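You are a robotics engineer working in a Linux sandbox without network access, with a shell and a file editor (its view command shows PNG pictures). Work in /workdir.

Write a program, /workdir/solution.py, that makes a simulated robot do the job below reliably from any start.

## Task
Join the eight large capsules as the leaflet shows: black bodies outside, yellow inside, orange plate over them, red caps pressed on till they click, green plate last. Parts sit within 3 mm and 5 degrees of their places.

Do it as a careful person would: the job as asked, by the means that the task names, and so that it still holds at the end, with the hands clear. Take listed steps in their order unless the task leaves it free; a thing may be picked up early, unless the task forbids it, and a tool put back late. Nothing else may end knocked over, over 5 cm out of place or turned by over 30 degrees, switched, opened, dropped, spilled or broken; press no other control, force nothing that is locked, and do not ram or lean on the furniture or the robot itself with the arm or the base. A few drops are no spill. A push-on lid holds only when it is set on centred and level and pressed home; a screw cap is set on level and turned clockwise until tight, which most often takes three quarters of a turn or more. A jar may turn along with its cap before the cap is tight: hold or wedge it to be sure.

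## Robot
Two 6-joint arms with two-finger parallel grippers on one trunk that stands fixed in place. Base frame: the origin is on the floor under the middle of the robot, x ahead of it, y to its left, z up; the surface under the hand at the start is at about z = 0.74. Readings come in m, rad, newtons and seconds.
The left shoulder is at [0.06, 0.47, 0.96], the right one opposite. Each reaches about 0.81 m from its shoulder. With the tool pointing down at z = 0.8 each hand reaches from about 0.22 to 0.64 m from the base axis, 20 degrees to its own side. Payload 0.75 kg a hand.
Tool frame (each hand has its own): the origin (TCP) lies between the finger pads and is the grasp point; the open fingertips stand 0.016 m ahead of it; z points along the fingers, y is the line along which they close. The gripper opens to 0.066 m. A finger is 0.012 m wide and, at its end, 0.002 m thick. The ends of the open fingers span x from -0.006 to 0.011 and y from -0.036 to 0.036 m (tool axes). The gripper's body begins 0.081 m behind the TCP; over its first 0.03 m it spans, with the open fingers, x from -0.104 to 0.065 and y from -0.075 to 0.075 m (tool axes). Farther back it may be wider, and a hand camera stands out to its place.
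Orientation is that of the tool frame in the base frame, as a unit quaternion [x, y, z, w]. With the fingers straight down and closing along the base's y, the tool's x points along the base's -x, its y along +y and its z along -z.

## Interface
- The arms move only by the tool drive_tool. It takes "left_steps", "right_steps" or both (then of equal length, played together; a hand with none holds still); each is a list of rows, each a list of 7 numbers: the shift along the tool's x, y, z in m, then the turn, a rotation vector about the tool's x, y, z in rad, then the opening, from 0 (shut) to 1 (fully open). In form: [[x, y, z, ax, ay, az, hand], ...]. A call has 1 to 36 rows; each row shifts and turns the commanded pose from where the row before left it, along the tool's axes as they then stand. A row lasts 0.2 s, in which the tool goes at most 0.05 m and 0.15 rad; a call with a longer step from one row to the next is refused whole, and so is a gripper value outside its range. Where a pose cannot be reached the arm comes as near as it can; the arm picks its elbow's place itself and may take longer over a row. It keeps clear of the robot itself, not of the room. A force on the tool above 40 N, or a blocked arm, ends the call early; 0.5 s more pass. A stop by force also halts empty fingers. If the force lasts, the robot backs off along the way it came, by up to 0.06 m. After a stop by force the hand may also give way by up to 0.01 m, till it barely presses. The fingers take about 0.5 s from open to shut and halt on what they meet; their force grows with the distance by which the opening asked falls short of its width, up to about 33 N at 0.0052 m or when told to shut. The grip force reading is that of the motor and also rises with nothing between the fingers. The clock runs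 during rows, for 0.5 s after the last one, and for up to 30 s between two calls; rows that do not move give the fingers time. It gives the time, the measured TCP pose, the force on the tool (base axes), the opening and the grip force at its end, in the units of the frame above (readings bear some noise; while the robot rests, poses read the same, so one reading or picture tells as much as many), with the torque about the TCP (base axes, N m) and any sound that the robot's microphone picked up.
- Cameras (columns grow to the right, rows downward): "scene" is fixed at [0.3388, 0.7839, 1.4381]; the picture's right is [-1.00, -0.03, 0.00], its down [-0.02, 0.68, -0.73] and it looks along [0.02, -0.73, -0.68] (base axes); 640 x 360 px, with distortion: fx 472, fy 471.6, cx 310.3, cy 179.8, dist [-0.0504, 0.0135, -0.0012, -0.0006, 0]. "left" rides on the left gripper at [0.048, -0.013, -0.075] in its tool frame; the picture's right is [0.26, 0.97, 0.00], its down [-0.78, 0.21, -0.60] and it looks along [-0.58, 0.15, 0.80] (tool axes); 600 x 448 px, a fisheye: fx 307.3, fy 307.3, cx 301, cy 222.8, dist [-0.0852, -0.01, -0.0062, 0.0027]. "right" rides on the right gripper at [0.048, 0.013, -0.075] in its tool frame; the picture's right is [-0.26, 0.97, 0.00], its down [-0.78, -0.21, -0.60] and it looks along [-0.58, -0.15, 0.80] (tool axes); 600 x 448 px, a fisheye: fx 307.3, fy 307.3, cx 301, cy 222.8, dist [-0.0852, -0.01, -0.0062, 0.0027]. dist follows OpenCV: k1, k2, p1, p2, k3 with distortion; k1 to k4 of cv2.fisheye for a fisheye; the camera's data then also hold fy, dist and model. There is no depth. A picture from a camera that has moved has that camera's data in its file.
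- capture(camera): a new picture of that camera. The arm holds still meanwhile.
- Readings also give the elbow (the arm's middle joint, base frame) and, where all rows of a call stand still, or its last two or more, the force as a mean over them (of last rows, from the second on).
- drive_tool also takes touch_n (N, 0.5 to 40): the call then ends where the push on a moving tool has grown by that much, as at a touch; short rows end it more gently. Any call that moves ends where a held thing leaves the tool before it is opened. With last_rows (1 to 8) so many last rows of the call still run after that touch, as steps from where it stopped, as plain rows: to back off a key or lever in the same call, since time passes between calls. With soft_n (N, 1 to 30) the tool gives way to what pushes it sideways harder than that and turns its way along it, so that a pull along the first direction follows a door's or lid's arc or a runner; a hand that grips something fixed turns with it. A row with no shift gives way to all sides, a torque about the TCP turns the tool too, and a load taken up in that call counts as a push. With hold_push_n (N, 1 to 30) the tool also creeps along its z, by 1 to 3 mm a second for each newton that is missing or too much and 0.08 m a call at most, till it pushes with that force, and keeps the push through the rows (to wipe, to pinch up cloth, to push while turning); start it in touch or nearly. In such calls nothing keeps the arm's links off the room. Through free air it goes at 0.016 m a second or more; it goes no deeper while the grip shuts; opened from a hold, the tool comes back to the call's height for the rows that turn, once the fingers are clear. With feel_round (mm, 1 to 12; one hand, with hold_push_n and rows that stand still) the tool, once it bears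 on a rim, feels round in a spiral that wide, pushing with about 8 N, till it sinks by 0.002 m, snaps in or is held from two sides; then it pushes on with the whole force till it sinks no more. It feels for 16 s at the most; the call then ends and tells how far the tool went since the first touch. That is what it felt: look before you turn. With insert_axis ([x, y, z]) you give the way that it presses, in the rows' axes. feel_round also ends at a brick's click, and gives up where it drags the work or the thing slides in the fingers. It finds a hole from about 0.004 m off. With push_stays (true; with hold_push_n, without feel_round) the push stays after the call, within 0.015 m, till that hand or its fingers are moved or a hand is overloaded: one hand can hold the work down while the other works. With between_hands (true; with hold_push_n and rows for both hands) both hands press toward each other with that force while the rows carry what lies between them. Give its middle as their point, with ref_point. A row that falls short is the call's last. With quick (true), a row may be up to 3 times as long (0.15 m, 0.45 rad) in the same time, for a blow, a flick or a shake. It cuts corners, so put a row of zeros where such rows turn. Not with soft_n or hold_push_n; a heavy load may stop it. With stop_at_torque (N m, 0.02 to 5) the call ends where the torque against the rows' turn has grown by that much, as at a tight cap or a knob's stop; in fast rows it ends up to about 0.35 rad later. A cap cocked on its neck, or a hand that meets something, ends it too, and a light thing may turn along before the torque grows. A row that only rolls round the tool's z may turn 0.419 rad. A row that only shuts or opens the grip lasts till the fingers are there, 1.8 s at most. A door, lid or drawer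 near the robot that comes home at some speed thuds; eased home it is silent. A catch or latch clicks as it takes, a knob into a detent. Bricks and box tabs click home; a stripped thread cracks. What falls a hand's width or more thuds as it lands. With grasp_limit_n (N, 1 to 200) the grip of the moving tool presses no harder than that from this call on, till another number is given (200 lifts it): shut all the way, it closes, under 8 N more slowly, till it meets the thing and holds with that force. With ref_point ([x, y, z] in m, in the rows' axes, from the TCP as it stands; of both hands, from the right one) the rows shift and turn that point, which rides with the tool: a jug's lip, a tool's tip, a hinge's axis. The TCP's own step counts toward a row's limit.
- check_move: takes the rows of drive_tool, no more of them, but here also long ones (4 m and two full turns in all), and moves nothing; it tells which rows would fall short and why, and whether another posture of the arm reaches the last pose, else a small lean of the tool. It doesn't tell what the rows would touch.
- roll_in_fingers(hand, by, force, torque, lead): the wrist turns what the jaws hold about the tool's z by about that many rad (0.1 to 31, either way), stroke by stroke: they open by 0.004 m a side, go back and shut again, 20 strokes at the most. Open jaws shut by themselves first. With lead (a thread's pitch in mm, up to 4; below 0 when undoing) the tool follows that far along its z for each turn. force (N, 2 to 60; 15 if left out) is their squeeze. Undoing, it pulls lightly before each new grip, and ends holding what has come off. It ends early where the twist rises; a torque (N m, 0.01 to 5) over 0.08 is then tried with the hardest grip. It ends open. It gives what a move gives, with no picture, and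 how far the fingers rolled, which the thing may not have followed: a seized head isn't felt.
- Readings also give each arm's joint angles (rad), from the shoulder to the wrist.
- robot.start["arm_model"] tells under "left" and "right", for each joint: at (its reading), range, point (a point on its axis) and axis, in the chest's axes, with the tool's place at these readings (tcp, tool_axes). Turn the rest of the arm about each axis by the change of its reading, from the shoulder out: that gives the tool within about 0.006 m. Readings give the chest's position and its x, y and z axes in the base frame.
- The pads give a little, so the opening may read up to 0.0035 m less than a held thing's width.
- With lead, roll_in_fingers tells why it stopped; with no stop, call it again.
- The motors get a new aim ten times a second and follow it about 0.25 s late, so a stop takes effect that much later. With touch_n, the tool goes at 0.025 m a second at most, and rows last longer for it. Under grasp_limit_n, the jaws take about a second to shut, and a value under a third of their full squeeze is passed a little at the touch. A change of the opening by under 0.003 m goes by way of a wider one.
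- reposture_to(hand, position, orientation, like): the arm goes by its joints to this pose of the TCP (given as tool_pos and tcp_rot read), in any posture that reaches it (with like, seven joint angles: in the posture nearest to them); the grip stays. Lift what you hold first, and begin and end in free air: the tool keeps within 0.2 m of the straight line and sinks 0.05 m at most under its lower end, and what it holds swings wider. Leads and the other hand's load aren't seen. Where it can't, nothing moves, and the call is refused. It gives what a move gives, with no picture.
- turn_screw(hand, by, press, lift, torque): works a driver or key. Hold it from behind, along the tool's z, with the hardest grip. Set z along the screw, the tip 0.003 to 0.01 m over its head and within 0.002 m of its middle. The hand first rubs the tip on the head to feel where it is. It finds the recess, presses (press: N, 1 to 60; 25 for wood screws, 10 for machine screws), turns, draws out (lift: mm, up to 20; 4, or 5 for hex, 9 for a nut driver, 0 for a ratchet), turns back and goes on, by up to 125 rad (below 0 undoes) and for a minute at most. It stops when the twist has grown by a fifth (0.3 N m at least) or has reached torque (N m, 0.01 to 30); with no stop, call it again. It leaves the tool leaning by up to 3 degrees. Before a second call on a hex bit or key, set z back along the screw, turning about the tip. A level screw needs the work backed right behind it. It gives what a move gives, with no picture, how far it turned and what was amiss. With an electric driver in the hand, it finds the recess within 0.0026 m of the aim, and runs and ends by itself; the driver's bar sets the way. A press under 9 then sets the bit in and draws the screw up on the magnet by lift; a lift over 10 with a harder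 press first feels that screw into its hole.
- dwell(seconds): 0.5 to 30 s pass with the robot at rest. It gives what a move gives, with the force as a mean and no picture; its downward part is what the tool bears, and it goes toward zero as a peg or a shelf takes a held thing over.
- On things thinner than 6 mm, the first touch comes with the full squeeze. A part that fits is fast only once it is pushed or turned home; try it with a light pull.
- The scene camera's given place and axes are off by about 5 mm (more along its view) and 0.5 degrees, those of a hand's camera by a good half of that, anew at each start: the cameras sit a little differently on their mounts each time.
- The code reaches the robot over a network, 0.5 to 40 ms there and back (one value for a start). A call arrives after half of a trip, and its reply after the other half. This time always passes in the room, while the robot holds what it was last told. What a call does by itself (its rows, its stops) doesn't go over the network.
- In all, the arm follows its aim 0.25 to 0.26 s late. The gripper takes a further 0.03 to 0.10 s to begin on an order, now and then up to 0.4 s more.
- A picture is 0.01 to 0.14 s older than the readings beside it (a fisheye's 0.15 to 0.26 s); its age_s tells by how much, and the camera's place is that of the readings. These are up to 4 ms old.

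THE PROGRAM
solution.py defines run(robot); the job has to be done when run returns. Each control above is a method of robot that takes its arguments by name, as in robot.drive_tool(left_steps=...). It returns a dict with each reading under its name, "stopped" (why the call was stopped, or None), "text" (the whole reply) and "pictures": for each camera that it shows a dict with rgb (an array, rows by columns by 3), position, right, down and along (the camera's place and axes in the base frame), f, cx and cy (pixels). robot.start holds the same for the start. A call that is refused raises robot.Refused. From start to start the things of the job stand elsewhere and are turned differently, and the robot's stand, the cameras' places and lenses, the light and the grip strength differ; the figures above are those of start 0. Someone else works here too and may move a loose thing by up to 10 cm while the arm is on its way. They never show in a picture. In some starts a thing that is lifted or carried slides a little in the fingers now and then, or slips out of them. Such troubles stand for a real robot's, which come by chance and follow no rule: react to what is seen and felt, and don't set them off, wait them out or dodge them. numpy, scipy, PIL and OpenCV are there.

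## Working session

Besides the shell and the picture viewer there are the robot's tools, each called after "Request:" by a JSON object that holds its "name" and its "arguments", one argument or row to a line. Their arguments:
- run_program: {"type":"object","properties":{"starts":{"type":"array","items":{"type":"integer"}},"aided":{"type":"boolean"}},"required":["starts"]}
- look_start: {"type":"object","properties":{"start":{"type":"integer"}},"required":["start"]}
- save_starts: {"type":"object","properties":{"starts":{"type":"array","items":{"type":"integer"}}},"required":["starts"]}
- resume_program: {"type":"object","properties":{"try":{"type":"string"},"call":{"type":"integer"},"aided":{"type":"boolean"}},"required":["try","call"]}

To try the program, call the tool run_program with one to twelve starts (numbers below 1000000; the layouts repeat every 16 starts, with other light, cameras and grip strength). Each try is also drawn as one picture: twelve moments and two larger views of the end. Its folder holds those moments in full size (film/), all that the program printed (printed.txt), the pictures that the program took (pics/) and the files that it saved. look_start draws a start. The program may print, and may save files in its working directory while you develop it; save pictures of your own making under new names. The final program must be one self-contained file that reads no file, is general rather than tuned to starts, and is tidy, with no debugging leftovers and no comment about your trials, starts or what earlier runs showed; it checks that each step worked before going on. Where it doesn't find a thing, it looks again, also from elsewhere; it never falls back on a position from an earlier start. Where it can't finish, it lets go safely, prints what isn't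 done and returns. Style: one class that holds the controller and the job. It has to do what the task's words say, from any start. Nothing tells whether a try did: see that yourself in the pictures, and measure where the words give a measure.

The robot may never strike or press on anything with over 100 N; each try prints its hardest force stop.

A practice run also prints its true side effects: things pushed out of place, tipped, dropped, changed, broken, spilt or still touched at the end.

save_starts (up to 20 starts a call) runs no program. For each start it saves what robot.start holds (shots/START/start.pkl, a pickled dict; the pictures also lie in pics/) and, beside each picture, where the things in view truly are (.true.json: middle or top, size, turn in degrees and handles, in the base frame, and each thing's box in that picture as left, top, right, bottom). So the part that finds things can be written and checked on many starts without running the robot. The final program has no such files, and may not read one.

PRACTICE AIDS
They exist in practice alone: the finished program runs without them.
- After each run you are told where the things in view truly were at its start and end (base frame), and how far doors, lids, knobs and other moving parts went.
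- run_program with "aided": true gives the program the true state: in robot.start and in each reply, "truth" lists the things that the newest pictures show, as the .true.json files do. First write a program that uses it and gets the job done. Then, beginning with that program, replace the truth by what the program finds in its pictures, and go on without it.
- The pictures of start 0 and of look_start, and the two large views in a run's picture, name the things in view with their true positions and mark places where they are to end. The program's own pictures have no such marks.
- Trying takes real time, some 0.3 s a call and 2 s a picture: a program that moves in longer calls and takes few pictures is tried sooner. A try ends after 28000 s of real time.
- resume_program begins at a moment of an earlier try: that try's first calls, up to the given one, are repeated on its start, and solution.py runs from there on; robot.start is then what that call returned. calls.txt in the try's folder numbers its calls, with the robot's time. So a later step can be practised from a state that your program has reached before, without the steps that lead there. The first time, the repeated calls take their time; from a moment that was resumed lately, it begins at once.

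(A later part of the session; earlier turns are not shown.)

```bash
cd /workdir; sed -n 830,1260p dev/sol.py
```

```text
# Forces with which a thing is pressed home, one after the other, N.
PRESSES = (2, 4, 7, 10, 13)
# How far above its seat the green plate is safely on its pins.
SLIDE = 0.023
SPARE_ATTEMPTS = 24


class CapsuleJob:
    """Controls both arms and does the job. A step that does not work raises RuntimeError and is tried anew."""

    def __init__(self, robot):
        self.robot = robot
        self.reply = robot.start
        self.base = pose()
        self.arms = [self.new_arm(side) for side in ("left", "right")]
        self.working = None
        self.clicks = 0
        self.random = np.random.default_rng(0)
        self.things = []
        self.seated = {}
        self.last_place = np.zeros(3)
        self.unfound = dict.fromkeys(SHAPES, 0)
        self.evidence = {kind: np.zeros(TABLE_GRID.shape[:2], np.float32) for kind in PLATES}
        self.ground = np.full(MAP_SHAPE, PIN_TOP, np.float32)
        self.floor = floor_levels()

    # ------------------------------------------------------------------------------------------ where an arm is

    def new_arm(self, side):
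        model, mirror = self.reply["arm_model"][side], self.reply["arm_model"][side]["axis"][0][2]
        arm = SimpleNamespace(side=side, shoulder=np.add(self.reply["chest position"], model["point"][1]),
                              signs=np.array([mirror, 1, 1, mirror, 1, mirror]), opening=1.0, held=None,
                              errors=np.zeros(len(ERROR_SPREAD)), doubt=np.diag(ERROR_SPREAD ** 2),
                              sag=np.array([0, -0.01, 0, 0, 0, 0]), whites=[], measured=0)
        arm.joints = self.read_joints(arm)
        arm.aim, arm.order = chain(arm.shoulder, arm.joints)[0], arm.joints - arm.sag
        arm.mount = inverse(arm.aim) @ prepare(self.reply["pictures"][side]).camera
        arm.mount_doubt = np.diag([0.004] * 3 + [0.006] * 3) ** 2
        return arm

    def read_joints(self, arm):
        """The joint readings, refined by the finer reading of the tool's place."""
        joints = np.delete(self.reply[arm.side + "_joint angles"], 2) * arm.signs
        slopes = jacobian(arm.shoulder, joints)[:3]
        miss = self.reply[arm.side + "_tool_pos"] - chain(arm.shoulder, joints)[0][:3, 3]
        return joints + slopes.T @ np.linalg.solve(slopes @ slopes.T + 0.02 * np.eye(3), miss)

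    def tool(self, arm, joints=None, errors=None):
        """Where the tool truly is at these joint readings."""
        joints, errors = arm.joints if joints is None else joints, arm.errors if errors is None else errors
        tool = self.base @ chain(arm.shoulder, joints + errors[:6])[0] @ twist(errors[9:15])
        return pose(tool[:3, 3] + errors[6:9] + errors[15:18], turn_of(errors[18:]) @ tool[:3, :3])

    def joints_for(self, arm, tool):
        """The joint readings at which the tool is truly at these poses."""
        errors = arm.errors
        tool = pose(tool[..., :3, 3] - errors[6:9] - errors[15:18], turn_of(-errors[18:]) @ tool[..., :3, :3])
        return solve_joints(arm.shoulder, inverse(self.base) @ tool @ inverse(twist(errors[9:15]))) - errors[:6]

    def note_joints(self, arm):
        """Takes over the newest readings; what was learnt about the old posture fades."""
        joints = self.read_joints(arm)
        keep = np.ones(len(ERROR_SPREAD))
        keep[LOCAL] = np.exp(-np.linalg.norm(joints - arm.joints) / 0.8)
        arm.joints, arm.errors = joints, arm.errors * keep
        arm.doubt = arm.doubt * np.outer(keep, keep) + np.diag((1 - keep ** 2) * ERROR_SPREAD ** 2)

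    def hear(self, reply):
        self.clicks += bool(re.search(r"heard:.*(snap|click)", reply["text"]))
        return reply

    def take_picture(self, camera):
        return prepare(self.hear(self.robot.capture(camera=camera))["pictures"][camera])

    def hand_picture(self, arm):
        """A picture of the hand's camera with the fingers masked off."""
        picture, slices = self.take_picture(arm.side), finger_slices(self.reply[arm.side + "_finger_gap"])
        pieces = [np.vstack(pair) * [1, side, 1] for pair in zip(slices, slices[1:]) for side in (1, -1)]
        picture.free &= ~covered(picture.free.shape, [contour(project(picture, apply(inverse(arm.mount), piece))) for piece in pieces], 2)
        return picture

    def look(self, arm):
        """A picture of the hand's camera, whose true pose is measured on the fixture's edges."""
        picture = self.hand_picture(arm)
        camera = picture.camera = self.tool(arm) @ arm.mount
        slopes = np.array([difference(camera, self.tool(arm, errors=arm.errors + step) @ arm.mount) / 1e-5
                           for step in 1e-5 * np.eye(len(arm.errors))]).T
        spread = np.linalg.cholesky(slopes @ arm.doubt @ slopes.T)
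        bare = without(picture, self.things + self.carried(arm))
        found = search(bare, inverse(camera), rim_outline(LANDMARKS), spread, camera[:3, 3])
        if found.score >= 12 and found.share > 0.2:
            measured = inverse(twist(found.step, camera[:3, 3])) @ camera
            gain = arm.doubt @ np.linalg.solve(spread, slopes).T
            for _ in range(3):
                miss = difference(self.tool(arm) @ arm.mount, measured)
                arm.errors = arm.errors + gain @ np.linalg.solve(spread, miss)
            arm.doubt = arm.doubt - gain @ (np.eye(6) - np.linalg.inv(found.information)) @ gain.T
        picture.camera = bare.camera = self.tool(arm) @ arm.mount
        if picture.camera[2, 3] > BOARD + 0.2:
            arm.whites += board_colour(bare)
        add_colour_maps(picture, arm.whites)
        return picture

    def carried(self, arm):
        """What the hand holds, as a list, with its pose brought up to date."""
        if arm.held:
            arm.held.pose = self.tool(arm) @ arm.in_hand
        return [arm.held] if arm.held else []

    def measure_mount(self, arm, picture):
        """Measures where the camera sits from the fingers in its picture."""
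        spread, pivot = np.linalg.cholesky(arm.mount_doubt), arm.mount[:3, 3]
        found = best_fit(picture, inverse(arm.mount), finger_outline(arm.opening * FULL_GAP), spread, pivot,
                         lattice(*[(-1.5, 0, 1.5)] * 3, 0, 0, 0), blurs=(6, 4, 2.5, 1.5, 1, 0.8, 0.6), noise=0.6)
        if found.share > 0.65:
            arm.measured += 1
            arm.mount = inverse(twist(found.step, pivot)) @ arm.mount
            arm.mount_doubt = spread @ np.linalg.inv(found.information) @ spread.T

    def place_fixture(self, picture, tilt):
        """Searches the table for the fixture in a picture whose camera may be off by about that tilt."""
        outline = rim_outline(np.vstack([LANDMARKS, PLATES["orange"].edges + np.r_[PLATE_RESTS[0], REST_TOP + 0.003, [0] * 4]]))
        spread, pivot = np.diag([0.03, 0.03, 0.012, tilt, tilt, 0.08]), STEEL_TOP * UP
        guesses = [pose((x, y, 0)) for x in np.arange(0.38, 0.67, 0.07) for y in np.arange(-0.21, 0.22, 0.07)]
        results = [search(picture, inverse(picture.camera) @ guess, outline, spread, pivot, 1500) for guess in guesses]
        found, guess = max(zip(results, guesses), key=lambda pair: pair[0].score)
        if found.share < 0.22 or found.score < 100:
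            return False
        fixture = guess @ twist(found.step, pivot)
        middle = apply(fixture, pivot)
        self.base = inverse(pose(middle * [1, 1, 0], spin(2, np.arctan2(fixture[1, 0], fixture[0, 0]))))
        picture.camera = inverse(fixture) @ picture.camera
        return True

    # ------------------------------------------------------------------------------------------ moving an arm

    def drive(self, arm, orders, opening=None, **options):
        """Sends the motors' aim through these joint angles, a row each or more; True if nothing stopped it."""
        arm.opening = arm.opening if opening is None else opening
        rows = []
        for order in orders:
            goal = chain(arm.shoulder, np.minimum(order + arm.sag, AIM_HIGH))[0]
            step = difference(arm.aim, goal)
            count = int(max(np.linalg.norm(step[:3]) / 0.047, np.linalg.norm(step[3:]) / 0.14)) + 1
            for left in range(count, 0, -1):
                step = inverse(arm.aim) @ goal
                row = np.round(np.r_[step[:3, 3], vector_of(step[:3, :3])] / left, 4)
                arm.aim = arm.aim @ twist(row)
                rows.append([*row.tolist(), float(arm.opening)])
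        arm.order = orders[-1]
        for first in range(0, len(rows), 36):
            self.reply = self.hear(self.robot.drive_tool(**{arm.side + "_steps": rows[first:first + 36]}, **options))
            self.note_joints(arm)
            if self.reply["stopped"] or "out of reach" in self.reply["text"]:
                arm.order = arm.joints - arm.sag * bool(self.reply["stopped"])
                arm.aim = chain(arm.shoulder, arm.order + arm.sag)[0]
                return False
        return True

    def follow(self, arm, path, opening=None, rest=2, learn=0.5, ease=True):
        """Moves along a path of joint readings; each joint's aim leads by its friction, and eases off at the end."""
        orders, before, lead = [], arm.joints, np.zeros(6)
        for joints in path:
            moving = np.abs(joints - before) > LEAST_TURN
            lead = np.where(moving, np.sign(joints - before) * FRICTION, lead)
            before = np.where(moving, joints, before)
            orders.append(joints + lead)
        if not self.drive(arm, orders + orders[-1:] * rest + [path[-1]] * ease, opening):
            raise RuntimeError(f"the {arm.side} arm was stopped: {self.reply['stopped'] or 'out of reach'}")
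        change = learn * np.clip(path[-1] - arm.joints, -0.02, 0.02)
        arm.sag, arm.order = arm.sag + change, arm.order - change

    def reachable(self, arm, tools):
        """The joint readings for tool poses that have to be in reach."""
        joints = self.joints_for(arm, tools)
        if joint_room(joints).min() < -0.03:
            raise RuntimeError(f"the {arm.side} arm does not reach there")
        return joints

    def line(self, arm, tool, stride=0.012, **options):
        """Moves the tool straight to a pose."""
        start = self.tool(arm)
        step = difference(start, tool)
        count = int(max(np.linalg.norm(step[:3]), np.linalg.norm(step[3:]) * 0.2) / stride) + 1
        tools = np.array([twist(step * k / count, start[:3, 3]) @ start for k in range(1, count + 1)])
        self.follow(arm, self.reachable(arm, tools), **options)

    def settle(self, arm, tool, points, within, axis=UP):
        """Corrects the tool's pose till these points of it lie near the lines, along an axis, on which they should be.

        A tool that stays well off to the same side is blocked; what was learnt from it does not hold.
        """
        sag, misses = arm.sag, []
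        for slack in np.linspace(1, 2, 9):
            miss = apply(self.tool(arm), points) - apply(tool, points)
            aside = np.linalg.norm(miss - miss[:, 2:] * axis / axis[2], axis=1).max()
            if aside < within * slack and np.abs(miss[:, 2]).max() < 0.002 * slack and np.linalg.norm(difference(self.tool(arm), tool)[3:]) < 0.02 * slack:
                return
            misses.append(miss.mean(0))
            if len(misses) > 3 and (misses[-4:] @ unit(misses[-1]) > 0.004).all():
                arm.sag = sag
                raise RuntimeError(f"the {arm.side} hand is blocked")
            self.line(arm, tool)

    def bear_down(self, arm, force, shift):
        """Aims the soft joints so that the tool, shifted sideways by so much, presses straight down with this force."""
        joints = self.reachable(arm, shifted(self.tool(arm), shift * [1, 1, 0]))
        self.follow(arm, [joints - force * jacobian(arm.shoulder, joints)[2] / STIFFNESS], learn=0, ease=False)

    def upward_force(self, arm):
        return self.reply[arm.side + "_wrist_force"][2]

    def swung(self, arm, joints, rise):
        """The joint angles after the shoulder alone has raised the tool by that much."""
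        return joints + np.eye(6)[1] * rise / jacobian(arm.shoulder, joints)[2, 1]

    def above(self, arm, tool):
        """The pose over a tool pose from which the arm can travel."""
        wanted = np.clip(0.012 - clearance(self.skyline(), tool, self.carried_points(arm)), 0, 0.08)
        tools = shifted(tool, np.linspace(wanted, 0, 9)[:, None] * UP)
        return tools[np.argmax(joint_room(self.joints_for(arm, tools)) > -0.02)]

    def rise(self, arm):
        self.line(arm, self.above(arm, self.tool(arm)))

    def travel(self, arm, tool, gap=None):
        """Swings the arm by its joints to a pose in free air, lifting it over whatever is in the way."""
        start, goal = arm.joints, self.reachable(arm, tool)
        heights, points = self.skyline(), self.carried_points(arm)
        count = int(np.abs((goal - start) / [0.07, 0.07, 0.08, 0.11, 0.1, 0.13]).max()) + 3
        share = np.arange(1, count + 1)[:, None] / count
        ends = clearance(heights, np.array([self.tool(arm), tool]), points)
        wanted = np.minimum(0.018, np.minimum(ends[0] + share * 0.1, ends[1] + (1 - share) * 0.1))[:, 0] - 0.001
        for lift in np.arange(0, 0.6, 0.03):
            path = start + (goal - start) * share - lift * np.sqrt(np.sin(np.pi * share).clip(0)) * np.eye(6)[1]
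            if (clearance(heights, np.array([self.tool(arm, joints) for joints in path]), points) >= wanted).all():
                break
        else:
            raise RuntimeError(f"the {arm.side} arm has no free way")
        opening = None if gap is None else gap / FULL_GAP
        self.follow(arm, np.vstack([path[:-1], path[-2] * 0.3 + goal * 0.7, goal]), opening, learn=0.3)

    def grip(self, arm, gap, rest=1, **options):
        """Sets the fingers' gap with the arm at rest."""
        self.drive(arm, [arm.order] * rest, min(gap / FULL_GAP, 1), **options)

    def park(self, arm):
        self.travel(arm, self.tool(arm, np.array([0.8 * np.sign(arm.shoulder[1]), -0.48, 2.24, 0, 1.4, 0])))

    def use(self, arm):
        """Only one arm is over the table at a time."""
        if self.working not in (None, arm.side):
            self.park(next(other for other in self.arms if other is not arm))
        self.working = arm.side

    # ------------------------------------------------------------------------------------------ planning

    def surroundings(self):
        """The fixture, and room left for the leaflet behind it, the things beside it and the robot's stand."""
        heights = fixture_heights()
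        x, y = np.indices(MAP_SHAPE) * MAP_CELL + MAP_CORNER[:, None, None]
        heights = np.where((x > 0.197) & (np.abs(y) < 0.27), np.minimum(TABLE + 1.8 * (x - 0.158), 0.97), heights)
        heights = np.where(np.abs(y) > 0.59, 0.85, heights).astype(np.float32)
        raise_area(heights, apply(self.base, np.c_[corners((0, 0), np.array([0.195, 0.7])), np.zeros(4)]), 0.84)
        for arm in self.arms:
            raise_disc(heights, apply(self.base, arm.shoulder), 0.09, 1.02)
        return heights

    def heights(self, without=None):
        """The height map of all that stands about, but for what a hand is about to take."""
        heights = self.ground.copy()
        for thing in self.things:
            if thing is not without:
                points = apply(thing.pose, thing.shape.hull)
                raise_area(heights, points, points[:, 2].max())
        return heights

    def skyline(self):
        """The heights to keep above when travelling; a loose part may have come to stand anywhere."""
        return widened(np.maximum(self.heights(), TALLEST), 0.016)

    def carried_points(self, arm):
        points = hand_points(arm.opening * FULL_GAP)
        return np.vstack([points, apply(arm.in_hand, arm.held.shape.hull[::3])]) if arm.held else points

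    def margins(self, without=None, built=False):
        """Height maps widened by each margin, as things stand or with the fixture fully built up."""
        heights = self.heights(without)
        if built:
            raise_area(heights, corners((0, 0), PLATE_HALF - 0.002), BUILT_TOP)
        return [(widened(heights, margin), price) for margin, price in MARGINS]

    def pose_costs(self, arm, tools, margins, gap):
        """How awkward each tool pose is for an arm that comes down to it; infinite where it cannot be."""
        costs, wrists = np.full(tools.shape[:-2], np.inf), tools[..., :3, 3] - WRIST_TO_TCP * tools[..., :3, 2]
        able = (tools[..., 2, 2] < -0.35) & (np.abs(tools[..., 2, 1]) < 0.35) & (wrists[..., 2] > height_at(self.ground, wrists) + 0.07)
        able[able] = joint_room(self.joints_for(arm, shifted(tools[able], HOVER * UP))) > 0
        able[able] = joint_room(self.joints_for(arm, tools[able])) > 0.02
        tools, joints = tools[able], self.joints_for(arm, tools[able])
        slant = np.arccos(np.clip(tools[:, 2, :3] @ unit(arm.mount[:3, 3] - PAD), -1, 1))
        cost = (2 * np.maximum(0.95 - joints[:, 2], 0) + 2 * np.maximum(0.6 - joints[:, 4], 0) + 0.15 * joints[:, 3] ** 2
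                + np.interp(joint_room(joints), (0.02, 0.06, 0.15), (1.5, 0.2, 0)) + np.minimum(1.5 * slant ** 2, 0.4 + 0.2 * slant))
        placed = apply(tools.astype(np.float32), hand_points(gap))
        at = cells(placed) @ [MAP_SHAPE[1], 1]
        for heights, price in margins:
            cost[(placed[..., 2] - heights.ravel()[at]).min(1, initial=1) < 0.0005] += price
        costs[able] = cost
        return costs

    def grip_costs(self, shape, way, poses, margins, gap):
        """Costs by arm, pose and grip of having a thing in the hand at these poses."""
        tools = poses[:, None] @ inverse(way.grips)
        if len(shape.spins) > 2:
            tools[np.abs(tools[..., 2, 1]) > 0.02] = pose()
        return np.array([self.pose_costs(arm, tools, margins, gap) + way.costs for arm in self.arms])

    def pick_costs(self, thing, way, margins):
        return self.grip_costs(thing.shape, way, thing.pose @ pose(turn=thing.shape.spins), margins, way.gap)

    def free_spots(self, thing):
        """Bare, level spots for a thing's middle: some between the arms, and some near it and easy to reach.

        A fallen part also gets spots along the board's edge, beyond which the hand's cameras can swing low.
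        """
        spots, room = TABLE_GRID[::3, ::3].reshape(-1, 3).copy(), widened(self.heights(thing), 0.024)
        spots[:, 2] = height_at(self.floor, spots)
        flat = (height_at(room, spots) <= spots[:, 2]) & (-height_at(widened(-self.floor, 0.028), spots) >= spots[:, 2])
        spots = spots[flat & (spots[:, 2] < BOARD + 0.001) & (spots[:, 0] > TABLE_EDGE + 0.05)] + thing.shape.half * UP
        spans = np.array([np.linalg.norm((spots - apply(self.base, arm.shoulder))[:, :2], axis=1) for arm in self.arms])
        way = np.linalg.norm(spots - thing.pose[:3, 3], axis=1)
        ranks = [(spans.max(0) + 0.05 * way, 0.05, 5), (np.abs(spans.min(0) - 0.48) + 0.4 * way, 0.05, 5)]
        if tilt_of(thing.pose) > 1:
            inset = (BOARD_HALF - np.abs(spots[:, :2] - BOARD_MIDDLE)).min(1)
            ranks = [(rank, spacing, 2) for rank, spacing, _ in ranks] + [(np.where(inset > 0, inset, 1) + 0.01 * way, 0.08, 12)]
        return [(spot, 0) for rank, spacing, count in ranks for spot in spread_out(spots[np.argsort(rank)], spacing, count)]

    def stations(self, thing):
        """Places where a thing can be put down for a new grip, each with the depth that guides it there."""
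        shape, heights = thing.shape, self.heights(thing)
        if shape is CAP:
            return self.free_spots(thing)
        if shape is BODY:
            free = height_at(widened(heights, 0.008), RACK_HOLES) < RACK_TOP + 0.001
            return [(socket, RACK_TOP - BOARD) for socket in SOCKETS[:len(RACK_HOLES)][free]]
        return [(spot + shape.half * UP, 0) for spot in np.c_[PLATE_RESTS, [REST_TOP] * 2]
                if height_at(heights, shape.hull * 1.1 + spot).max() < REST_TOP + 0.001]

    def cheapest(self, thing, way, picks, puts, places, extras, depth, final=False):
        """The move with the arm and grip for which taking a thing and putting it at one of the places costs least."""
        totals = picks.min(1) + (puts + np.reshape(extras, (-1, 1))).min(1) + [[0.3 * (arm.side != self.working)] for arm in self.arms]
        side, grip = np.unravel_index(totals.argmin(), totals.shape)
        return SimpleNamespace(cost=totals.min(), arm=self.arms[side], way=way, grip=way.grips[grip], places=places, extras=extras,
                               start=thing.pose @ pose(turn=thing.shape.spins[picks[side, :, grip].argmin()]), depth=depth, final=final)

    def laid(self, shape, spot, margins, ends):
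        """A part's poses on its side at a spot, each with the cost of taking it again for a move that costs so much by grip."""
        way, places = shape.ways[0], np.vstack([tilted(shape, spot, sign * shape.rests[1][0]) for sign in (1, -1)])
        costs = (self.grip_costs(shape, way, places, margins, way.gap) + ends[:, None]).min((0, 2)).reshape(2, -1)
        return places, 1.5 + np.minimum(costs, np.roll(costs[::-1], len(HEADINGS) // 2, 1)).ravel().clip(None, 12)

    def detours(self, thing, way, picks, ends):
        """The moves that put a thing down at a station, each with the cost of going on from there.

        A fallen cap is stood up there, perhaps with a lean that it loses by itself. Any fallen part may first be
        laid on its side at a better heading.
        """
        shape, margins, usual = thing.shape, self.margins(thing, built=thing.kind in PARTS), thing.shape.ways[0]
        fallen, options = tilt_of(thing.pose) > 1, []
        for spot, depth in self.stations(thing):
            upright = self.grip_costs(shape, usual, pose(spot, shape.spins), margins, usual.gap)
            onward = 1.5 + (upright.min(1) + ends).min()
            if shape is CAP and fallen:
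                onward, leaning = min(onward, 9), np.minimum(np.roll(upright, 2, 2), np.roll(upright, -2, 2)).min(1)
                options += [(tilted(shape, spot, lean), onward + 2 * abs(lean), 0) for lean in (-0.26, -0.13, 0, 0.13, 0.26)]
                places, extras = self.laid(shape, spot, margins, leaning)
                options.append((places, onward + extras, 0))
            else:
                options.append((pose(spot, shape.spins), onward, depth))
        if shape is BODY and fallen:
            options += [(*self.laid(shape, spot, margins, ends), 0) for spot, _ in self.free_spots(thing)]
        for places, extras, depth in options:
            yield self.cheapest(thing, way, picks, self.grip_costs(shape, way, places, margins, way.gap), places, extras, depth)

    def route(self, thing, seat, depth, straight=True):
        """The next move that brings a thing to its seat, straight if that is allowed and easy, else by a station; or None."""
        shape, margins, seats, moves = thing.shape, self.margins(thing), pose(seat, thing.shape.spins), []
        puts = self.grip_costs(shape, shape.ways[0], seats, margins, shape.ways[0].release)
        puts += 15 * np.maximum(np.arccos(-shape.ways[0].grips[:, 2, 2]) - 0.8, 0)
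        for way in shape.ways:
            picks = self.pick_costs(thing, way, margins)
            if straight and way is shape.ways[0]:
                moves.append(self.cheapest(thing, way, picks, puts, seats, 0.0, depth, final=True))
            if all(move.cost > 3 for move in moves) and np.isfinite(picks).any():
                moves += self.detours(thing, way, picks, puts.min(1))
        return min((move for move in moves if np.isfinite(move.cost)), key=lambda move: move.cost, default=None)

    def gets_hemmed_in(self, thing):
        """Whether a loose part will be much harder to take once the fixture is built up."""
        now, later = (self.pick_costs(thing, thing.shape.ways[0], self.margins(thing, built)).min() for built in (False, True))
        return later > now + 2

    def vantage(self, arm, target, distance, variety=0.0, slant=0.0):
        """A tool pose, near the present one, from which the arm's camera looks down on a place, from farther if need be."""
        turns = hand_turn(HEADINGS[:, None], np.linspace(-0.8, 0.5, 27)).reshape(-1, 3, 3)
        turns, sights = np.tile(turns, (2, 1, 1)), unit(np.repeat([(-0.33, 0, 0.94), (-0.05, 0, 1)], len(turns), 0))
        rays = (turns @ sights[..., None])[..., 0]
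        tools = pose(target - turns @ arm.mount[:3, 3] - distance * rays, turns)
        joints = self.joints_for(arm, tools)
        costs = (4 * (np.arccos(-rays[:, 2].clip(-1, 1)) - slant) ** 2 + 0.08 * np.abs(joints - arm.joints).sum(1) + 0.2 * joints[:, 3] ** 2
                 + 0.7 * sights[:, 0] + variety * np.cos(np.arctan2(turns[:, 1, 1], turns[:, 0, 1]) - self.random.uniform(0, 2 * np.pi)))
        costs[~(joint_room(joints) > 0.05)] = np.inf
        heights, points = self.skyline(), hand_points(FULL_GAP)
        for index in np.argsort(costs)[:np.isfinite(costs).sum()]:
            if clearance(heights, tools[index], points) > 0.01:
                return tools[index]
        if distance < 0.25:
            return self.vantage(arm, target, 1.22 * distance, variety, slant)
        raise RuntimeError(f"the {arm.side} camera cannot get over that place")

    # ------------------------------------------------------------------------------------------ finding things

    def add_thing(self, kind, frame, doubt, lead=0.0):
        self.things.append(SimpleNamespace(kind=kind, shape=SHAPES[kind], pose=frame, doubt=doubt, lead=lead, tries=0,
                                           seated=False, clicked=False, brought_out=0, judged_at=np.zeros(3)))

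    def forget(self, thing):
        self.things = [other for other in self.things if other is not thing]
        self.last_place = thing.pose[:3, 3]

    def loose(self, kind):
        return [thing for thing in self.things if thing.kind == kind and not thing.seated]
```

```bash
cd /workdir; sed -n 1260,1560p dev/sol.py
```

```text
        return [thing for thing in self.things if thing.kind == kind and not thing.seated]

    def steps_left(self):
        return [k for k in range(len(STEPS)) if k not in self.seated]

    def needed(self, kind):
        return sum(STEPS[k][0] == kind for k in self.steps_left())

    def missing(self, kind):
        return self.needed(kind) - len(self.loose(kind))

    def observe(self, picture):
        """Brings what is known of the loose things up to date with a picture."""
        for kind in filter(self.needed, PLATES):
            self.note_plate(picture, kind)
        self.observe_parts(picture)

    def observe_parts(self, picture):
        floor = self.floor.copy()
        for plate in (thing for thing in self.things if thing.kind in PLATES):
            top = np.zeros_like(floor)
            raise_area(top, apply(plate.pose, plate.shape.hull), 1)
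            floor[top > 0] = (plate.seated or plate.doubt < 1) * (plate.pose[2, 3] + plate.shape.half)
        for kind in filter(self.needed, PARTS):
            misleading = [thing for thing in self.things if (thing.kind == kind if thing.seated else thing.kind in PLATES and kind != "red")]
            self.note_parts(without(picture, misleading), kind, floor)

    def note_plate(self, picture, kind):
        """Gathers a plate's colour on a grid over the table; its rough pose comes from that unless it is known better."""
        points, evidence = TABLE_GRID.reshape(-1, 3), self.evidence[kind].reshape(-1)
        seen = in_sight(picture, points, self.ground)
        if kind == "green" and self.needed("orange"):
            seen &= (np.abs(points[:, :2]) > STEEL_HALF).any(1)
        evidence[seen] += 0.6 * (lookup(picture.maps[kind], pixels_of(picture, points[seen])) - 0.3 - evidence[seen])
        fullness, rough = best_box(self.evidence[kind])
        if fullness < 0.1:
            return
        if not self.loose(kind):
            self.add_thing(kind, rough, 2.0)
        plate = self.loose(kind)[0]
        if plate.doubt > 1 or np.linalg.norm((plate.pose - rough)[:2, 3]) > 0.025:
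            plate.pose, plate.doubt = rough, 2.0

    def note_parts(self, picture, kind, floor):
        def apart(thing):
            return np.linalg.norm((thing.pose - seen.pose)[:2, 3])

        missed = self.loose(kind)
        for seen in list(sightings(picture, kind, floor, self.ground)):
            known = min((thing for thing in self.things if thing.kind == kind), key=apart, default=None)
            if known and apart(known) < 0.022 and any(known is thing for thing in missed):
                missed = [thing for thing in missed if thing is not known]
                if seen.doubt < 1.3 * known.doubt or apart(known) > 0.016:
                    known.pose, known.doubt, known.lead = seen.pose, seen.doubt, seen.lead
            elif seen.sure and (not known or apart(known) > 0.014):
                self.add_thing(kind, seen.pose, seen.doubt, seen.lead)
        for thing in missed:
            points = apply(thing.pose, thing.shape.hull * 0.8)
            sight = picture.camera[:3, 3] - thing.pose[:3, 3]
            if (np.linalg.norm(sight) < 0.35 and unit(sight)[2] > 0.8 and in_sight(picture, points, self.ground).all()
                    and lookup(picture.maps[kind], pixels_of(picture, points)).mean() < 0.1):
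                self.forget(thing)

    def view(self, arm, target, distance, variety=0.0, slant=0.0, gap=FULL_GAP):
        """Takes an empty hand's camera over a place, and notes what it sees."""
        self.use(arm)
        self.travel(arm, self.vantage(arm, target, distance, variety, slant), gap)
        if arm.measured < 3:
            self.measure_mount(arm, self.take_picture(arm.side))
        picture = self.look(arm)
        self.observe(picture)
        return picture

    def nearest_arm(self, place):
        def span(arm):
            return np.linalg.norm((place - apply(self.base, arm.shoulder))[:2])
        return min(self.arms, key=lambda arm: 0 if arm.side == self.working and span(arm) < 0.66 else span(arm))

    def overview(self, arm, y):
        """A picture from high above the table, for which the fixture's place need not be known."""
        self.use(arm)
        self.travel(arm, self.vantage(arm, np.array([0.48, y, BOARD]), 0.36), FULL_GAP)
        return self.hand_picture(arm)

    def begin(self):
        """Finds the fixture, with the fixed camera or else with those of the hands, and then the loose things."""
        for arm in self.arms:
            self.park(arm)
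        picture = self.take_picture("scene")
        seen = self.place_fixture(picture, 0.008)
        if not seen and not any(self.place_fixture(self.overview(arm, y), 0.04) for arm in self.arms for y in (0, 0.1, -0.1)):
            raise RuntimeError("the fixture is not in sight")
        self.ground = self.surroundings()
        if seen:
            add_colour_maps(picture, board_colour(picture))
            self.observe(picture)
        for arm, place in self.lookouts():
            self.view(arm, place, 0.27, gap=FULL_GAP / (1 + (arm.measured == 1)))

    def lookouts(self):
        """Places all over the table, each with the arm that looks at it."""
        return [(arm, np.array([x, y * np.sign(arm.shoulder[1]), BOARD]))
                for arm in sorted(self.arms, key=lambda arm: (arm.side != self.working, arm.side == "left")) for x, y in LOOKOUTS]

    def search_for(self, kind):
        """Looks where a thing was last, then over the table and at the plates, till one more thing of a kind is known."""
        count, last = len(self.loose(kind)), np.r_[self.last_place[:2], BOARD]
        for arm, place in [(self.nearest_arm(last), last)] + self.lookouts():
            if len(self.loose(kind)) <= count:
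                self.attempt(self.view, arm, place + np.r_[self.random.normal(0, 0.02, 2), 0], self.random.uniform(0.2, 0.28), 0.5)
        for plate in [plate for other in PLATES if kind in PARTS for plate in self.loose(other)]:
            if len(self.loose(kind)) <= count:
                self.attempt(self.inspect, plate)
        self.unfound[kind] = self.missing(kind)

    def fit_plate(self, picture, plate, spreads, *guesses):
        """Fits a plate's pose to its edges in a picture, from the known pose and further guesses; True if enough of them show."""
        bare = without(picture, [thing for thing in self.things if thing is not plate and not thing.seated])
        found, guess = max(((search(bare, inverse(picture.camera) @ guess, rim_outline(plate.shape.edges), np.diag(spreads)), guess)
                            for guess in (plate.pose, *guesses)), key=lambda pair: pair[0].score)
        if found.score > 20 and found.share > 0.2:
            plate.pose = guess @ twist(found.step)
            return True
        return False

    def tell_rest(self, arm, part, picture):
        """Looks at a part from the side, too, while its picture from above leaves in doubt how it rests."""
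        place, side_views = part.pose[:3, 3], []
        level, others = place[2] - rest_height(part.shape, part.pose[:3, :3]), [thing for thing in self.things if thing is not part]
        while part.lead < 0.075 and len(side_views) < 2:
            side_views.append(without(self.view(arm, place, 0.15, 1.0, 0.7), others))
            seen = best_rest(without(picture, others), part.kind, pixels_of(picture, place), level, side_views)
            part.pose, part.lead = seen.pose, seen.lead

    def inspect(self, thing):
        """Looks at a thing closely from above to learn just how it rests."""
        arm = self.nearest_arm(thing.pose[:3, 3])
        for variety, nearness in ((0, 1.0), (0.5, 1.12), (0.5, 0.95), (1, 1.2)):
            if thing.kind in PARTS:
                thing.doubt = 9.0
                picture = self.view(arm, thing.pose[:3, 3], nearness * 0.15, variety)
                if thing.doubt < 1:
                    return self.tell_rest(arm, thing, picture)
                if not any(other is thing for other in self.things):
                    break
                continue
            picture = self.view(arm, thing.pose[:3, 3], nearness * 0.22, variety)
            guesses = [*thing.pose @ PROPPED, *pose(SEATS[thing.kind]) @ ON_PINS]
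            if self.fit_plate(picture, thing, [0.008, 0.01, 0.012, 0.12, 0.12, 0.08], *guesses):
                self.fit_plate(picture, thing, [0.002, 0.002, 0.006, 0.05, 0.05, 0.02])
                thing.doubt = 0.5
                return self.observe_parts(picture)
            thing.doubt = 9.0
        self.forget(thing)
        raise RuntimeError(f"the {thing.kind} part is not where it was seen")

    def confirm(self, arm, thing):
        """Checks from near by that a thing is still at its place, and corrects that place."""
        picture = self.look(arm)
        if thing.kind in PLATES:
            there = self.fit_plate(picture, thing, [0.002, 0.002, 0.002, 0.015, 0.015, 0.015])
        else:
            eye, points = picture.camera[:3, 3], apply(thing.pose, thing.shape.hull * 0.7)
            sight = eye - thing.pose[:3, 3]
            nearer = [other for other in self.things if np.linalg.norm(eye - other.pose[:3, 3]) < np.linalg.norm(sight)]
            shown = in_view(without(picture, nearer), points)
            score, frame = matched(picture, thing.kind, thing.pose, pixels_for(picture, thing.pose[:3, 3], 0.006))
            there = score > 0.4 or shown.mean() < 0.4 or lookup(picture.maps[thing.kind], pixels_of(picture, points[shown])).mean() > 0.6
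            if score > 0.4 and unit(sight)[2] > 0.75:
                thing.pose = frame
        if not there:
            thing.doubt = 9.0
            self.observe(picture)
            raise RuntimeError(f"the {thing.kind} part has moved")

    # ------------------------------------------------------------------------------------------ handling

    def close_gently(self, arm, width):
        """Shuts the fingers on something of that width; a hard first touch would make it jump."""
        self.grip(arm, width + 0.004)
        self.grip(arm, 0, 6, grasp_limit_n=5)
        self.grip(arm, 0, 3, grasp_limit_n=200)

    def come_down(self, arm, thing, tool):
        """Lowers the hand to a thing; over a plate, which leaves the fingers little room, it first takes aim."""
        if thing.kind in PLATES:
            over = shifted(tool, (0.008 + 2 * thing.shape.half) * UP)
            self.line(arm, over)
            self.settle(arm, over, PAD[None], 0.001)
        self.line(arm, tool)

    def pick(self, thing, move):
        arm, way = move.arm, move.way
        thing.pose = move.start
        self.use(arm)
        self.travel(arm, self.above(arm, thing.pose @ inverse(move.grip)), way.gap)
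        self.confirm(arm, thing)
        self.come_down(arm, thing, thing.pose @ inverse(move.grip))
        self.confirm(arm, thing)
        self.settle(arm, thing.pose @ inverse(move.grip), PAD[None], 0.001)
        self.close_gently(arm, way.width)
        self.forget(thing)
        if abs(self.reply[arm.side + "_finger_gap"] - way.width + 0.001) > 0.004:
            raise RuntimeError(f"the fingers did not take the {thing.kind} part properly")
        self.evidence.get(thing.kind, np.zeros(0)).fill(0)
        arm.held, arm.way, arm.in_hand = thing, way, inverse(self.tool(arm)) @ thing.pose
        arm.in_hand[1, 3] = move.grip[1, 3]
        self.rise(arm)

    def check_grip(self, arm):
        """Makes sure that the fingers are as far apart as the held thing is wide."""
        thing, gap = arm.held, self.reply[arm.side + "_finger_gap"]
        if gap < arm.way.width - 0.005:
            arm.held, self.last_place = None, self.tool(arm)[:3, 3]
            raise RuntimeError(f"the {thing.kind} part is not in the {arm.side} hand")

    def measure_hold(self, arm):
        """Measures anew how the held thing sits between the fingers."""
        self.check_grip(arm)
        picture = self.look(arm)
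        thing = self.carried(arm)[0]
        if thing.kind in PLATES:
            self.fit_plate(picture, thing, [0.001, 0.003, 0.003, 0.05, 0.02, 0.02])
        else:
            thing.pose = fit_held(picture, thing.kind, thing.pose)
        arm.in_hand = inverse(self.tool(arm)) @ thing.pose

    def line_up(self, arm, rim, within):
        """Holds the thing a little over a rim, on the arc along which the shoulder alone will take it down."""
        def over_rim():
            return self.tool(arm, self.swung(arm, self.reachable(arm, rim @ inverse(arm.in_hand)), 0.006))

        self.measure_hold(arm)
        self.line(arm, over_rim())
        self.measure_hold(arm)
        self.settle(arm, over_rim(), apply(arm.in_hand, arm.held.shape.tips), within, jacobian(arm.shoulder, arm.joints)[:3, 1])

    def lower(self, arm, place, depth, is_home):
        """Lowers the held thing to its place, and a cap a little beyond; gives the height that is left.

        It passes the rim by the shoulder alone, which cannot stray sideways. Where it sticks inside, it is pressed on.
        """
        def to_go():
            self.check_grip(arm)
            return place[:3, 3] - self.carried(arm)[0].pose[:3, 3]

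        shape, free = arm.held.shape, True
        presses, lowest = list(PRESSES[:5 if shape is BODY else 3]), -0.005 * (shape is CAP and depth > 0)
        aim = left = -to_go()[2]
        while not is_home(left):
            if free and aim > lowest:
                aim = max(aim - (0.004 if aim > 0.002 else 0.0025), lowest)
                if left > depth - 0.003 > 0:
                    self.follow(arm, [self.swung(arm, arm.joints, aim - left)], learn=0, ease=False)
                else:
                    self.line(arm, shifted(place, aim * UP) @ inverse(arm.in_hand), stride=0.004, learn=0, ease=False)
                left = -to_go()[2]
                free = left - aim < (0.005 if shape is BODY and left < depth - 0.004 else 0.007) and self.upward_force(arm) < 7
            elif left < depth - 0.004 and presses and self.upward_force(arm) < 20 and not is_home(left, 0.0045):
                self.bear_down(arm, presses.pop(0), to_go())
                free = left + to_go()[2] > 0.0015
                aim = left = -to_go()[2]
            else:
                break
        return left

    def insert(self, arm, place, depth):
        """Tries to bring the held thing home, easing off where it binds; True if it may be let go.

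        A cap on a body is home when it clicks. What is well on but not home can still be mended afterwards.
        The green plate is left to slide down its pins, for in the hand it cannot centre itself on the caps.
        """
        def is_home(left, within=0.002):
            return self.clicks > clicks if shape is CAP and depth else left < max(within, slide)

        clicks, shape, slide = self.clicks, arm.held.shape, SLIDE * (arm.held.kind == "green" and depth > 0)
        self.line_up(arm, shifted(place, (depth - 0.001) * UP), 0.0005 if depth else 0.002)
        for tries_left in (2, 1, 0):
            left = self.lower(arm, place, depth, is_home)
            if is_home(left, 0.0055) or not tries_left and left < depth / 2:
                return True
            self.line(arm, shifted(self.tool(arm), (0.004 if left < depth - 0.004 else 0.007) * UP))
            if self.clicks > clicks or left >= depth - 0.004:
                return self.clicks > clicks
        self.line(arm, shifted(place, (depth + 0.005) * UP) @ inverse(arm.in_hand))
        return False

    def put(self, arm, move):
        """Sets the held thing down at the best of the move's places and lets go."""
        self.measure_hold(arm)
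        thing = arm.held
        tools, margins = move.places @ inverse(arm.in_hand), self.margins()
        costs = move.extras + np.minimum(*(self.pose_costs(arm, shifted(tools, lift * UP), margins, arm.way.release) + 500 * lift
                                           for lift in (0, 0.003)))
        if not np.isfinite(costs.min()):
            raise RuntimeError(f"the {thing.kind} part sits badly in the hand")
        place, clicks = move.places[costs.argmin()], self.clicks
        self.travel(arm, self.above(arm, place @ inverse(arm.in_hand)))
        if not any(self.insert(arm, shifted(place, np.r_[nudge, 0]), move.depth) for nudge in NUDGES):
            raise RuntimeError(f"the {thing.kind} part does not go into its place")
        self.let_go(arm, place)
```

```bash
cd /workdir; sed -n 1560,1790p dev/sol.py
```

```text
        self.let_go(arm, place)
        thing.clicked = self.clicks > clicks

    def reach_for(self, tools, extras, thing, gap):
        """Brings an empty hand down to the best of these tool poses at a thing; gives the arm and the pose."""
        margins = self.margins(thing)
        costs = np.array([self.pose_costs(arm, tools, margins, gap) + extras + 0.5 * (arm.side != self.working) for arm in self.arms])
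        if not np.isfinite(costs.min()):
            raise RuntimeError(f"no hand gets at the {thing.kind} part")
        arm, tool = self.arms[costs.min(1).argmin()], tools[costs.min(0).argmin()]
        self.use(arm)
        self.travel(arm, self.above(arm, tool), gap)
        self.look(arm)
        self.come_down(arm, thing, tool)
        self.look(arm)
        self.settle(arm, tool, TIP[None], 0.001)
        return arm, tool

    def press_down(self, cap, seat):
        """Presses on a cap with shut fingertips till it clicks."""
        turns, clicks = hand_turn(HEADINGS[:, None], np.linspace(-0.7, -0.1, 7)).reshape(-1, 3, 3), self.clicks
        arm, tool = self.reach_for(pose(apply(cap.pose, CAP.half * UP) + 0.007 * UP - turns @ (TIP - TIP_HALF), turns), 0, cap, 0)
        for depth in (0.004, 0.007, 0.009, 0.011):
            if self.clicks == clicks and self.upward_force(arm) < 7:
                self.line(arm, shifted(tool, -depth * UP), learn=0, ease=False)
        for force in PRESSES[:3]:
            if self.clicks == clicks and self.upward_force(arm) < 20:
                self.bear_down(arm, force, tool[:3, 3] - self.tool(arm)[:3, 3])
        self.rise(arm)
        cap.clicked |= self.clicks > clicks

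    def loosen(self, plate, seat):
        """Lifts the lower end of a plate that has stuck askew on its pins till it is level, and lets it slide again."""
        way = plate.shape.ways[0]
        tools = (plate.pose @ pose(turn=plate.shape.spins)[:, None] @ inverse(way.grips)).reshape(-1, 4, 4)
        along = (apply(tools, PAD) - plate.pose[:3, 3]) @ plate.pose[:3, 1] * np.sign(plate.pose[2, 1])
        arm, _ = self.reach_for(tools, 100 * (along - along.min()), plate, way.gap)
        self.close_gently(arm, way.width)
        tool = pose(seat + (SLIDE - 0.003) * UP, spin(2, np.pi * (plate.pose[0, 0] < 0))) @ inverse(plate.pose) @ self.tool(arm)
        self.line(arm, tool, stride=0.004)
        self.settle(arm, tool, PAD[None], 0.003)
        self.open_hand(arm, way.release)
        self.rise(arm)

    def straighten(self, body, seat):
        """Squeezes a body that leans in its hole along its lean, so that it stands up."""
        turns = hand_turn(HEADINGS[:, None], np.linspace(-0.7, 0.3, 11)).reshape(-1, 3, 3)
        askew = 1 - np.abs(turns[:, :2, 1] @ unit(body.pose[:2, 3] - seat[:2]))
        arm, _ = self.reach_for(pose(seat + 0.011 * UP - turns @ PAD, turns), 10 * askew + self.random.random(len(turns)), body,
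                                BODY.ways[0].gap)
        self.close_gently(arm, 2 * BODY.radius)
        self.open_hand(arm, BODY.ways[0].release)
        self.rise(arm)

    def fetch(self, part):
        """Takes a part that cannot be gripped squarely at an angle, and sets it down at an easier place."""
        turns, way = hand_turn(HEADINGS[:, None], np.linspace(-1, 1, 25)).reshape(-1, 3, 3), part.shape.ways[0]
        tools = pose(part.pose[:3, 3] + 0.002 * UP - turns @ PAD, turns)
        askew = np.abs(turns[:, :, 1] @ part.pose[:3, 2])
        arm, _ = self.reach_for(tools, 6 * askew + self.random.random(len(turns)), part, way.gap + 0.006)
        self.close_gently(arm, 2 * part.shape.half)
        self.forget(part)
        arm.held, arm.way, arm.in_hand = part, way, inverse(self.tool(arm)) @ part.pose
        self.rise(arm)
        self.check_grip(arm)
        self.set_down(arm)

    def open_hand(self, arm, gap):
        """Takes the strain off the arm, and opens the fingers to at least that gap."""
        self.drive(arm, [arm.joints])
        self.grip(arm, max(gap, self.reply[arm.side + "_finger_gap"] + 0.007), 3)

    def let_go(self, arm, place):
        thing = arm.held
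        self.open_hand(arm, arm.way.release)
        arm.held, thing.pose, thing.doubt = None, place, 0.9
        self.things.append(thing)
        self.rise(arm)

    def set_aside(self, arm):
        """Puts what the hand holds down at a station."""
        stations = self.stations(arm.held)
        if not stations:
            raise RuntimeError(f"there is no free place for the {arm.held.kind} part")
        places = np.vstack([pose(spot, arm.held.shape.spins) for spot, _ in stations])
        self.put(arm, SimpleNamespace(places=places, extras=0.0, depth=stations[0][1], final=False))

    def set_down(self, arm):
        """Lets go of the held thing just as it is, low over the free spot that is easiest to reach."""
        spots = np.array([spot for spot, _ in self.free_spots(arm.held)] + [self.carried(arm)[0].pose[:3, 3]])
        tools = pose(spots, spin(2, HEADINGS)[:, None] @ arm.held.pose[:3, :3]).reshape(-1, 4, 4) @ inverse(arm.in_hand)
        tools = shifted(tools, (0.002 - clearance(widened(self.heights(), 0.002), tools, self.carried_points(arm)))[:, None] * UP)
        joints = self.joints_for(arm, tools)
        costs = 3 * tools[:, 2, 3] + 10 * np.maximum(0.1 - joint_room(joints), 0) + 0.2 * np.nan_to_num(np.abs(joints[:, 2] - 1.5))
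        costs[len(spots) - 1::len(spots)] += 1
        self.travel(arm, self.above(arm, tools[costs.argmin()]))
        self.line(arm, tools[costs.argmin()])
        self.let_go(arm, self.carried(arm)[0].pose)

    def recover(self):
        """Empties the working hand and takes it up into free air."""
        for arm in (arm for arm in self.arms if arm.side == self.working):
            if arm.held:
                self.attempt(self.check_grip, arm)
            if not arm.held and arm.opening == 0:
                self.attempt(self.grip, arm, self.reply[arm.side + "_finger_gap"] + 0.01, 3)
            any(self.attempt(self.rise, arm) for _ in range(2))
            for way_out in (self.set_aside, self.set_down, lambda arm: self.let_go(arm, self.carried(arm)[0].pose)):
                if arm.held and not self.attempt(way_out, arm):
                    self.attempt(self.rise, arm)

    # ------------------------------------------------------------------------------------------ the steps

    def is_seated(self, picture, thing, seat):
        """Whether a picture shows a thing at its seat; if it shows near by, that place is noted."""
        if thing.kind in PLATES:
            seen = self.fit_plate(picture, thing, [0.001, 0.001, 0.006, 0.04, 0.04, 0.01], *pose(seat) @ ON_PINS)
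            ends = apply(thing.pose, thing.shape.tips + thing.shape.half * UP) - seat
            there = np.abs(ends[:, 2]).max() < 0.0025 and np.linalg.norm(ends.mean(0)) < 0.003
        else:
            score, frame = matched(picture, thing.kind, pose(seat), pixels_for(picture, seat, 0.006))
            seen, there = score > 0.4, np.linalg.norm(frame[:3, 3] - seat) < (0.003 if thing.shape is BODY else 0.005)
            thing.pose = pose(seat) if there else frame
        thing.doubt = 0.9 if seen else 9.0
        return seen and there

    def unseated(self, steps, picture=None):
        """Those of these steps whose thing shows at its seat neither in the picture nor in further views."""
        for variety in (0, 0, 1, 1, 1)[picture is None:]:
            if steps:
                middle = np.mean([STEPS[k][1] for k in steps], 0)
                picture = picture or self.view(self.nearest_arm(middle), middle, 0.18, variety)
                steps, picture = [k for k in steps if not self.is_seated(picture, self.seated[k], STEPS[k][1])], None
        return steps

    def check_seats(self, steps, picture=None):
        """Looks at what these steps have seated; a step whose thing is not there is to do again."""
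        for k in self.unseated(steps, picture):
            self.seated.pop(k).seated = False
        if any(k not in self.seated for k in steps):
            raise RuntimeError("a part is not in its seat")

    def next_thing(self, kind, seat):
        """The loose thing to take for a seat; one that has gone missing is searched for first."""
        if self.missing(kind) > self.unfound[kind] or min((thing.tries for thing in self.loose(kind)), default=3) == 3:
            self.search_for(kind)
        if not self.loose(kind):
            raise RuntimeError(f"no loose {kind} part is in sight")
        return min(self.loose(kind), key=lambda thing: (not stands_at(thing, seat), thing.tries + np.linalg.norm(thing.pose[:3, 3] - seat)))

    def do_step(self, index):
        """Brings one thing to its seat, by as many moves as that takes."""
        kind, seat, depth = STEPS[index]
        if kind in PLATES and not self.loose(kind):
            self.search_for(kind)
        if kind in PLATES and all(abs(plate.pose[0, 3]) > 0.06 or abs(plate.pose[1, 3]) > 0.17 for plate in self.loose(kind)):
            self.check_seats([k for k in self.seated if STEPS[k][0] in COVERED[kind]])
        self.make_room()
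        thing = self.next_thing(kind, seat)
        thing.tries += 1
        for _ in range(6):
            if not (stands_at(thing, seat) and thing.doubt < 1):
                self.inspect(thing)
            height = thing.pose[2, 3] - seat[2]
            if stands_at(thing, seat) and {"red": thing.clicked, "orange": height < 0.004, "green": height < SLIDE}.get(kind, True):
                return self.finish_step(index, thing)
            move = self.route(thing, seat, depth)
            if move is None and kind in PARTS and thing.tries > 1:
                return self.fetch(thing)
            if move is None:
                raise RuntimeError(f"there is no way to take the {kind} part")
            self.pick(thing, move)
            self.put(move.arm, move)
            if move.final:
                return self.finish_step(index, thing, self.look(move.arm))
        raise RuntimeError(f"the {kind} part gets no nearer to its seat")

    def finish_step(self, index, thing, picture=None):
        """Makes sure that a thing is in its seat; one that leans or has stuck there is mended."""
        seat = STEPS[index][1]
        mend = {"yellow": self.straighten, "black": self.straighten, "red": self.press_down, "green": self.loosen}.get(thing.kind)
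        self.seated[index], thing.seated = thing, True
        for mends_left in range(3, -1, -1):
            if not self.unseated([index], picture) and (thing.clicked or thing.shape is not CAP):
                return
            picture = None
            if not (mend and mends_left and thing.doubt < 1 and stands_at(thing, seat) and self.attempt(mend, thing, seat)):
                break
        self.seated.pop(index).seated = False
        raise RuntimeError(f"the {thing.kind} part is not in its seat")

    def make_room(self):
        """Moves the parts that would get hemmed in to stations, and has them taken first of their kind."""
        for thing in [thing for kind in PARTS for thing in self.loose(kind) if thing.brought_out < 3 and self.needed("red") > 1]:
            seats = [step[1:] for step in STEPS if step[0] == thing.kind]
            known, thing.judged_at = np.linalg.norm(thing.pose[:3, 3] - thing.judged_at) < 0.006, thing.pose[:3, 3]
            if not (known or any(stands_at(thing, seat) for seat, _ in seats)) and self.gets_hemmed_in(thing):
                thing.tries = -1
                self.inspect(thing)
                move = self.route(thing, *seats[0], straight=False)
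                thing.brought_out, thing.judged_at = thing.brought_out + 1, thing.pose[:3, 3] * (move is None)
                if move:
                    self.pick(thing, move)
                    self.put(move.arm, move)

    def attempt(self, action, *arguments):
        """Whether an action worked."""
        try:
            action(*arguments)
        except (RuntimeError, ValueError, self.robot.Refused) as trouble:
            print("setback:", trouble)
            return False
        return True

    def run(self):
        if any(self.attempt(self.begin) for _ in range(3)):
            for _ in range(len(STEPS) + SPARE_ATTEMPTS):
                if self.steps_left() and not self.attempt(self.do_step, self.steps_left()[0]):
                    self.recover()
        for arm in self.arms:
            self.attempt(self.park, arm)
        left = [f"step {k + 1} ({STEPS[k][0]})" for k in self.steps_left()]
        print("not done: " + ", ".join(left) if left else "done")


def run(robot):
    CapsuleJob(robot).run()
```

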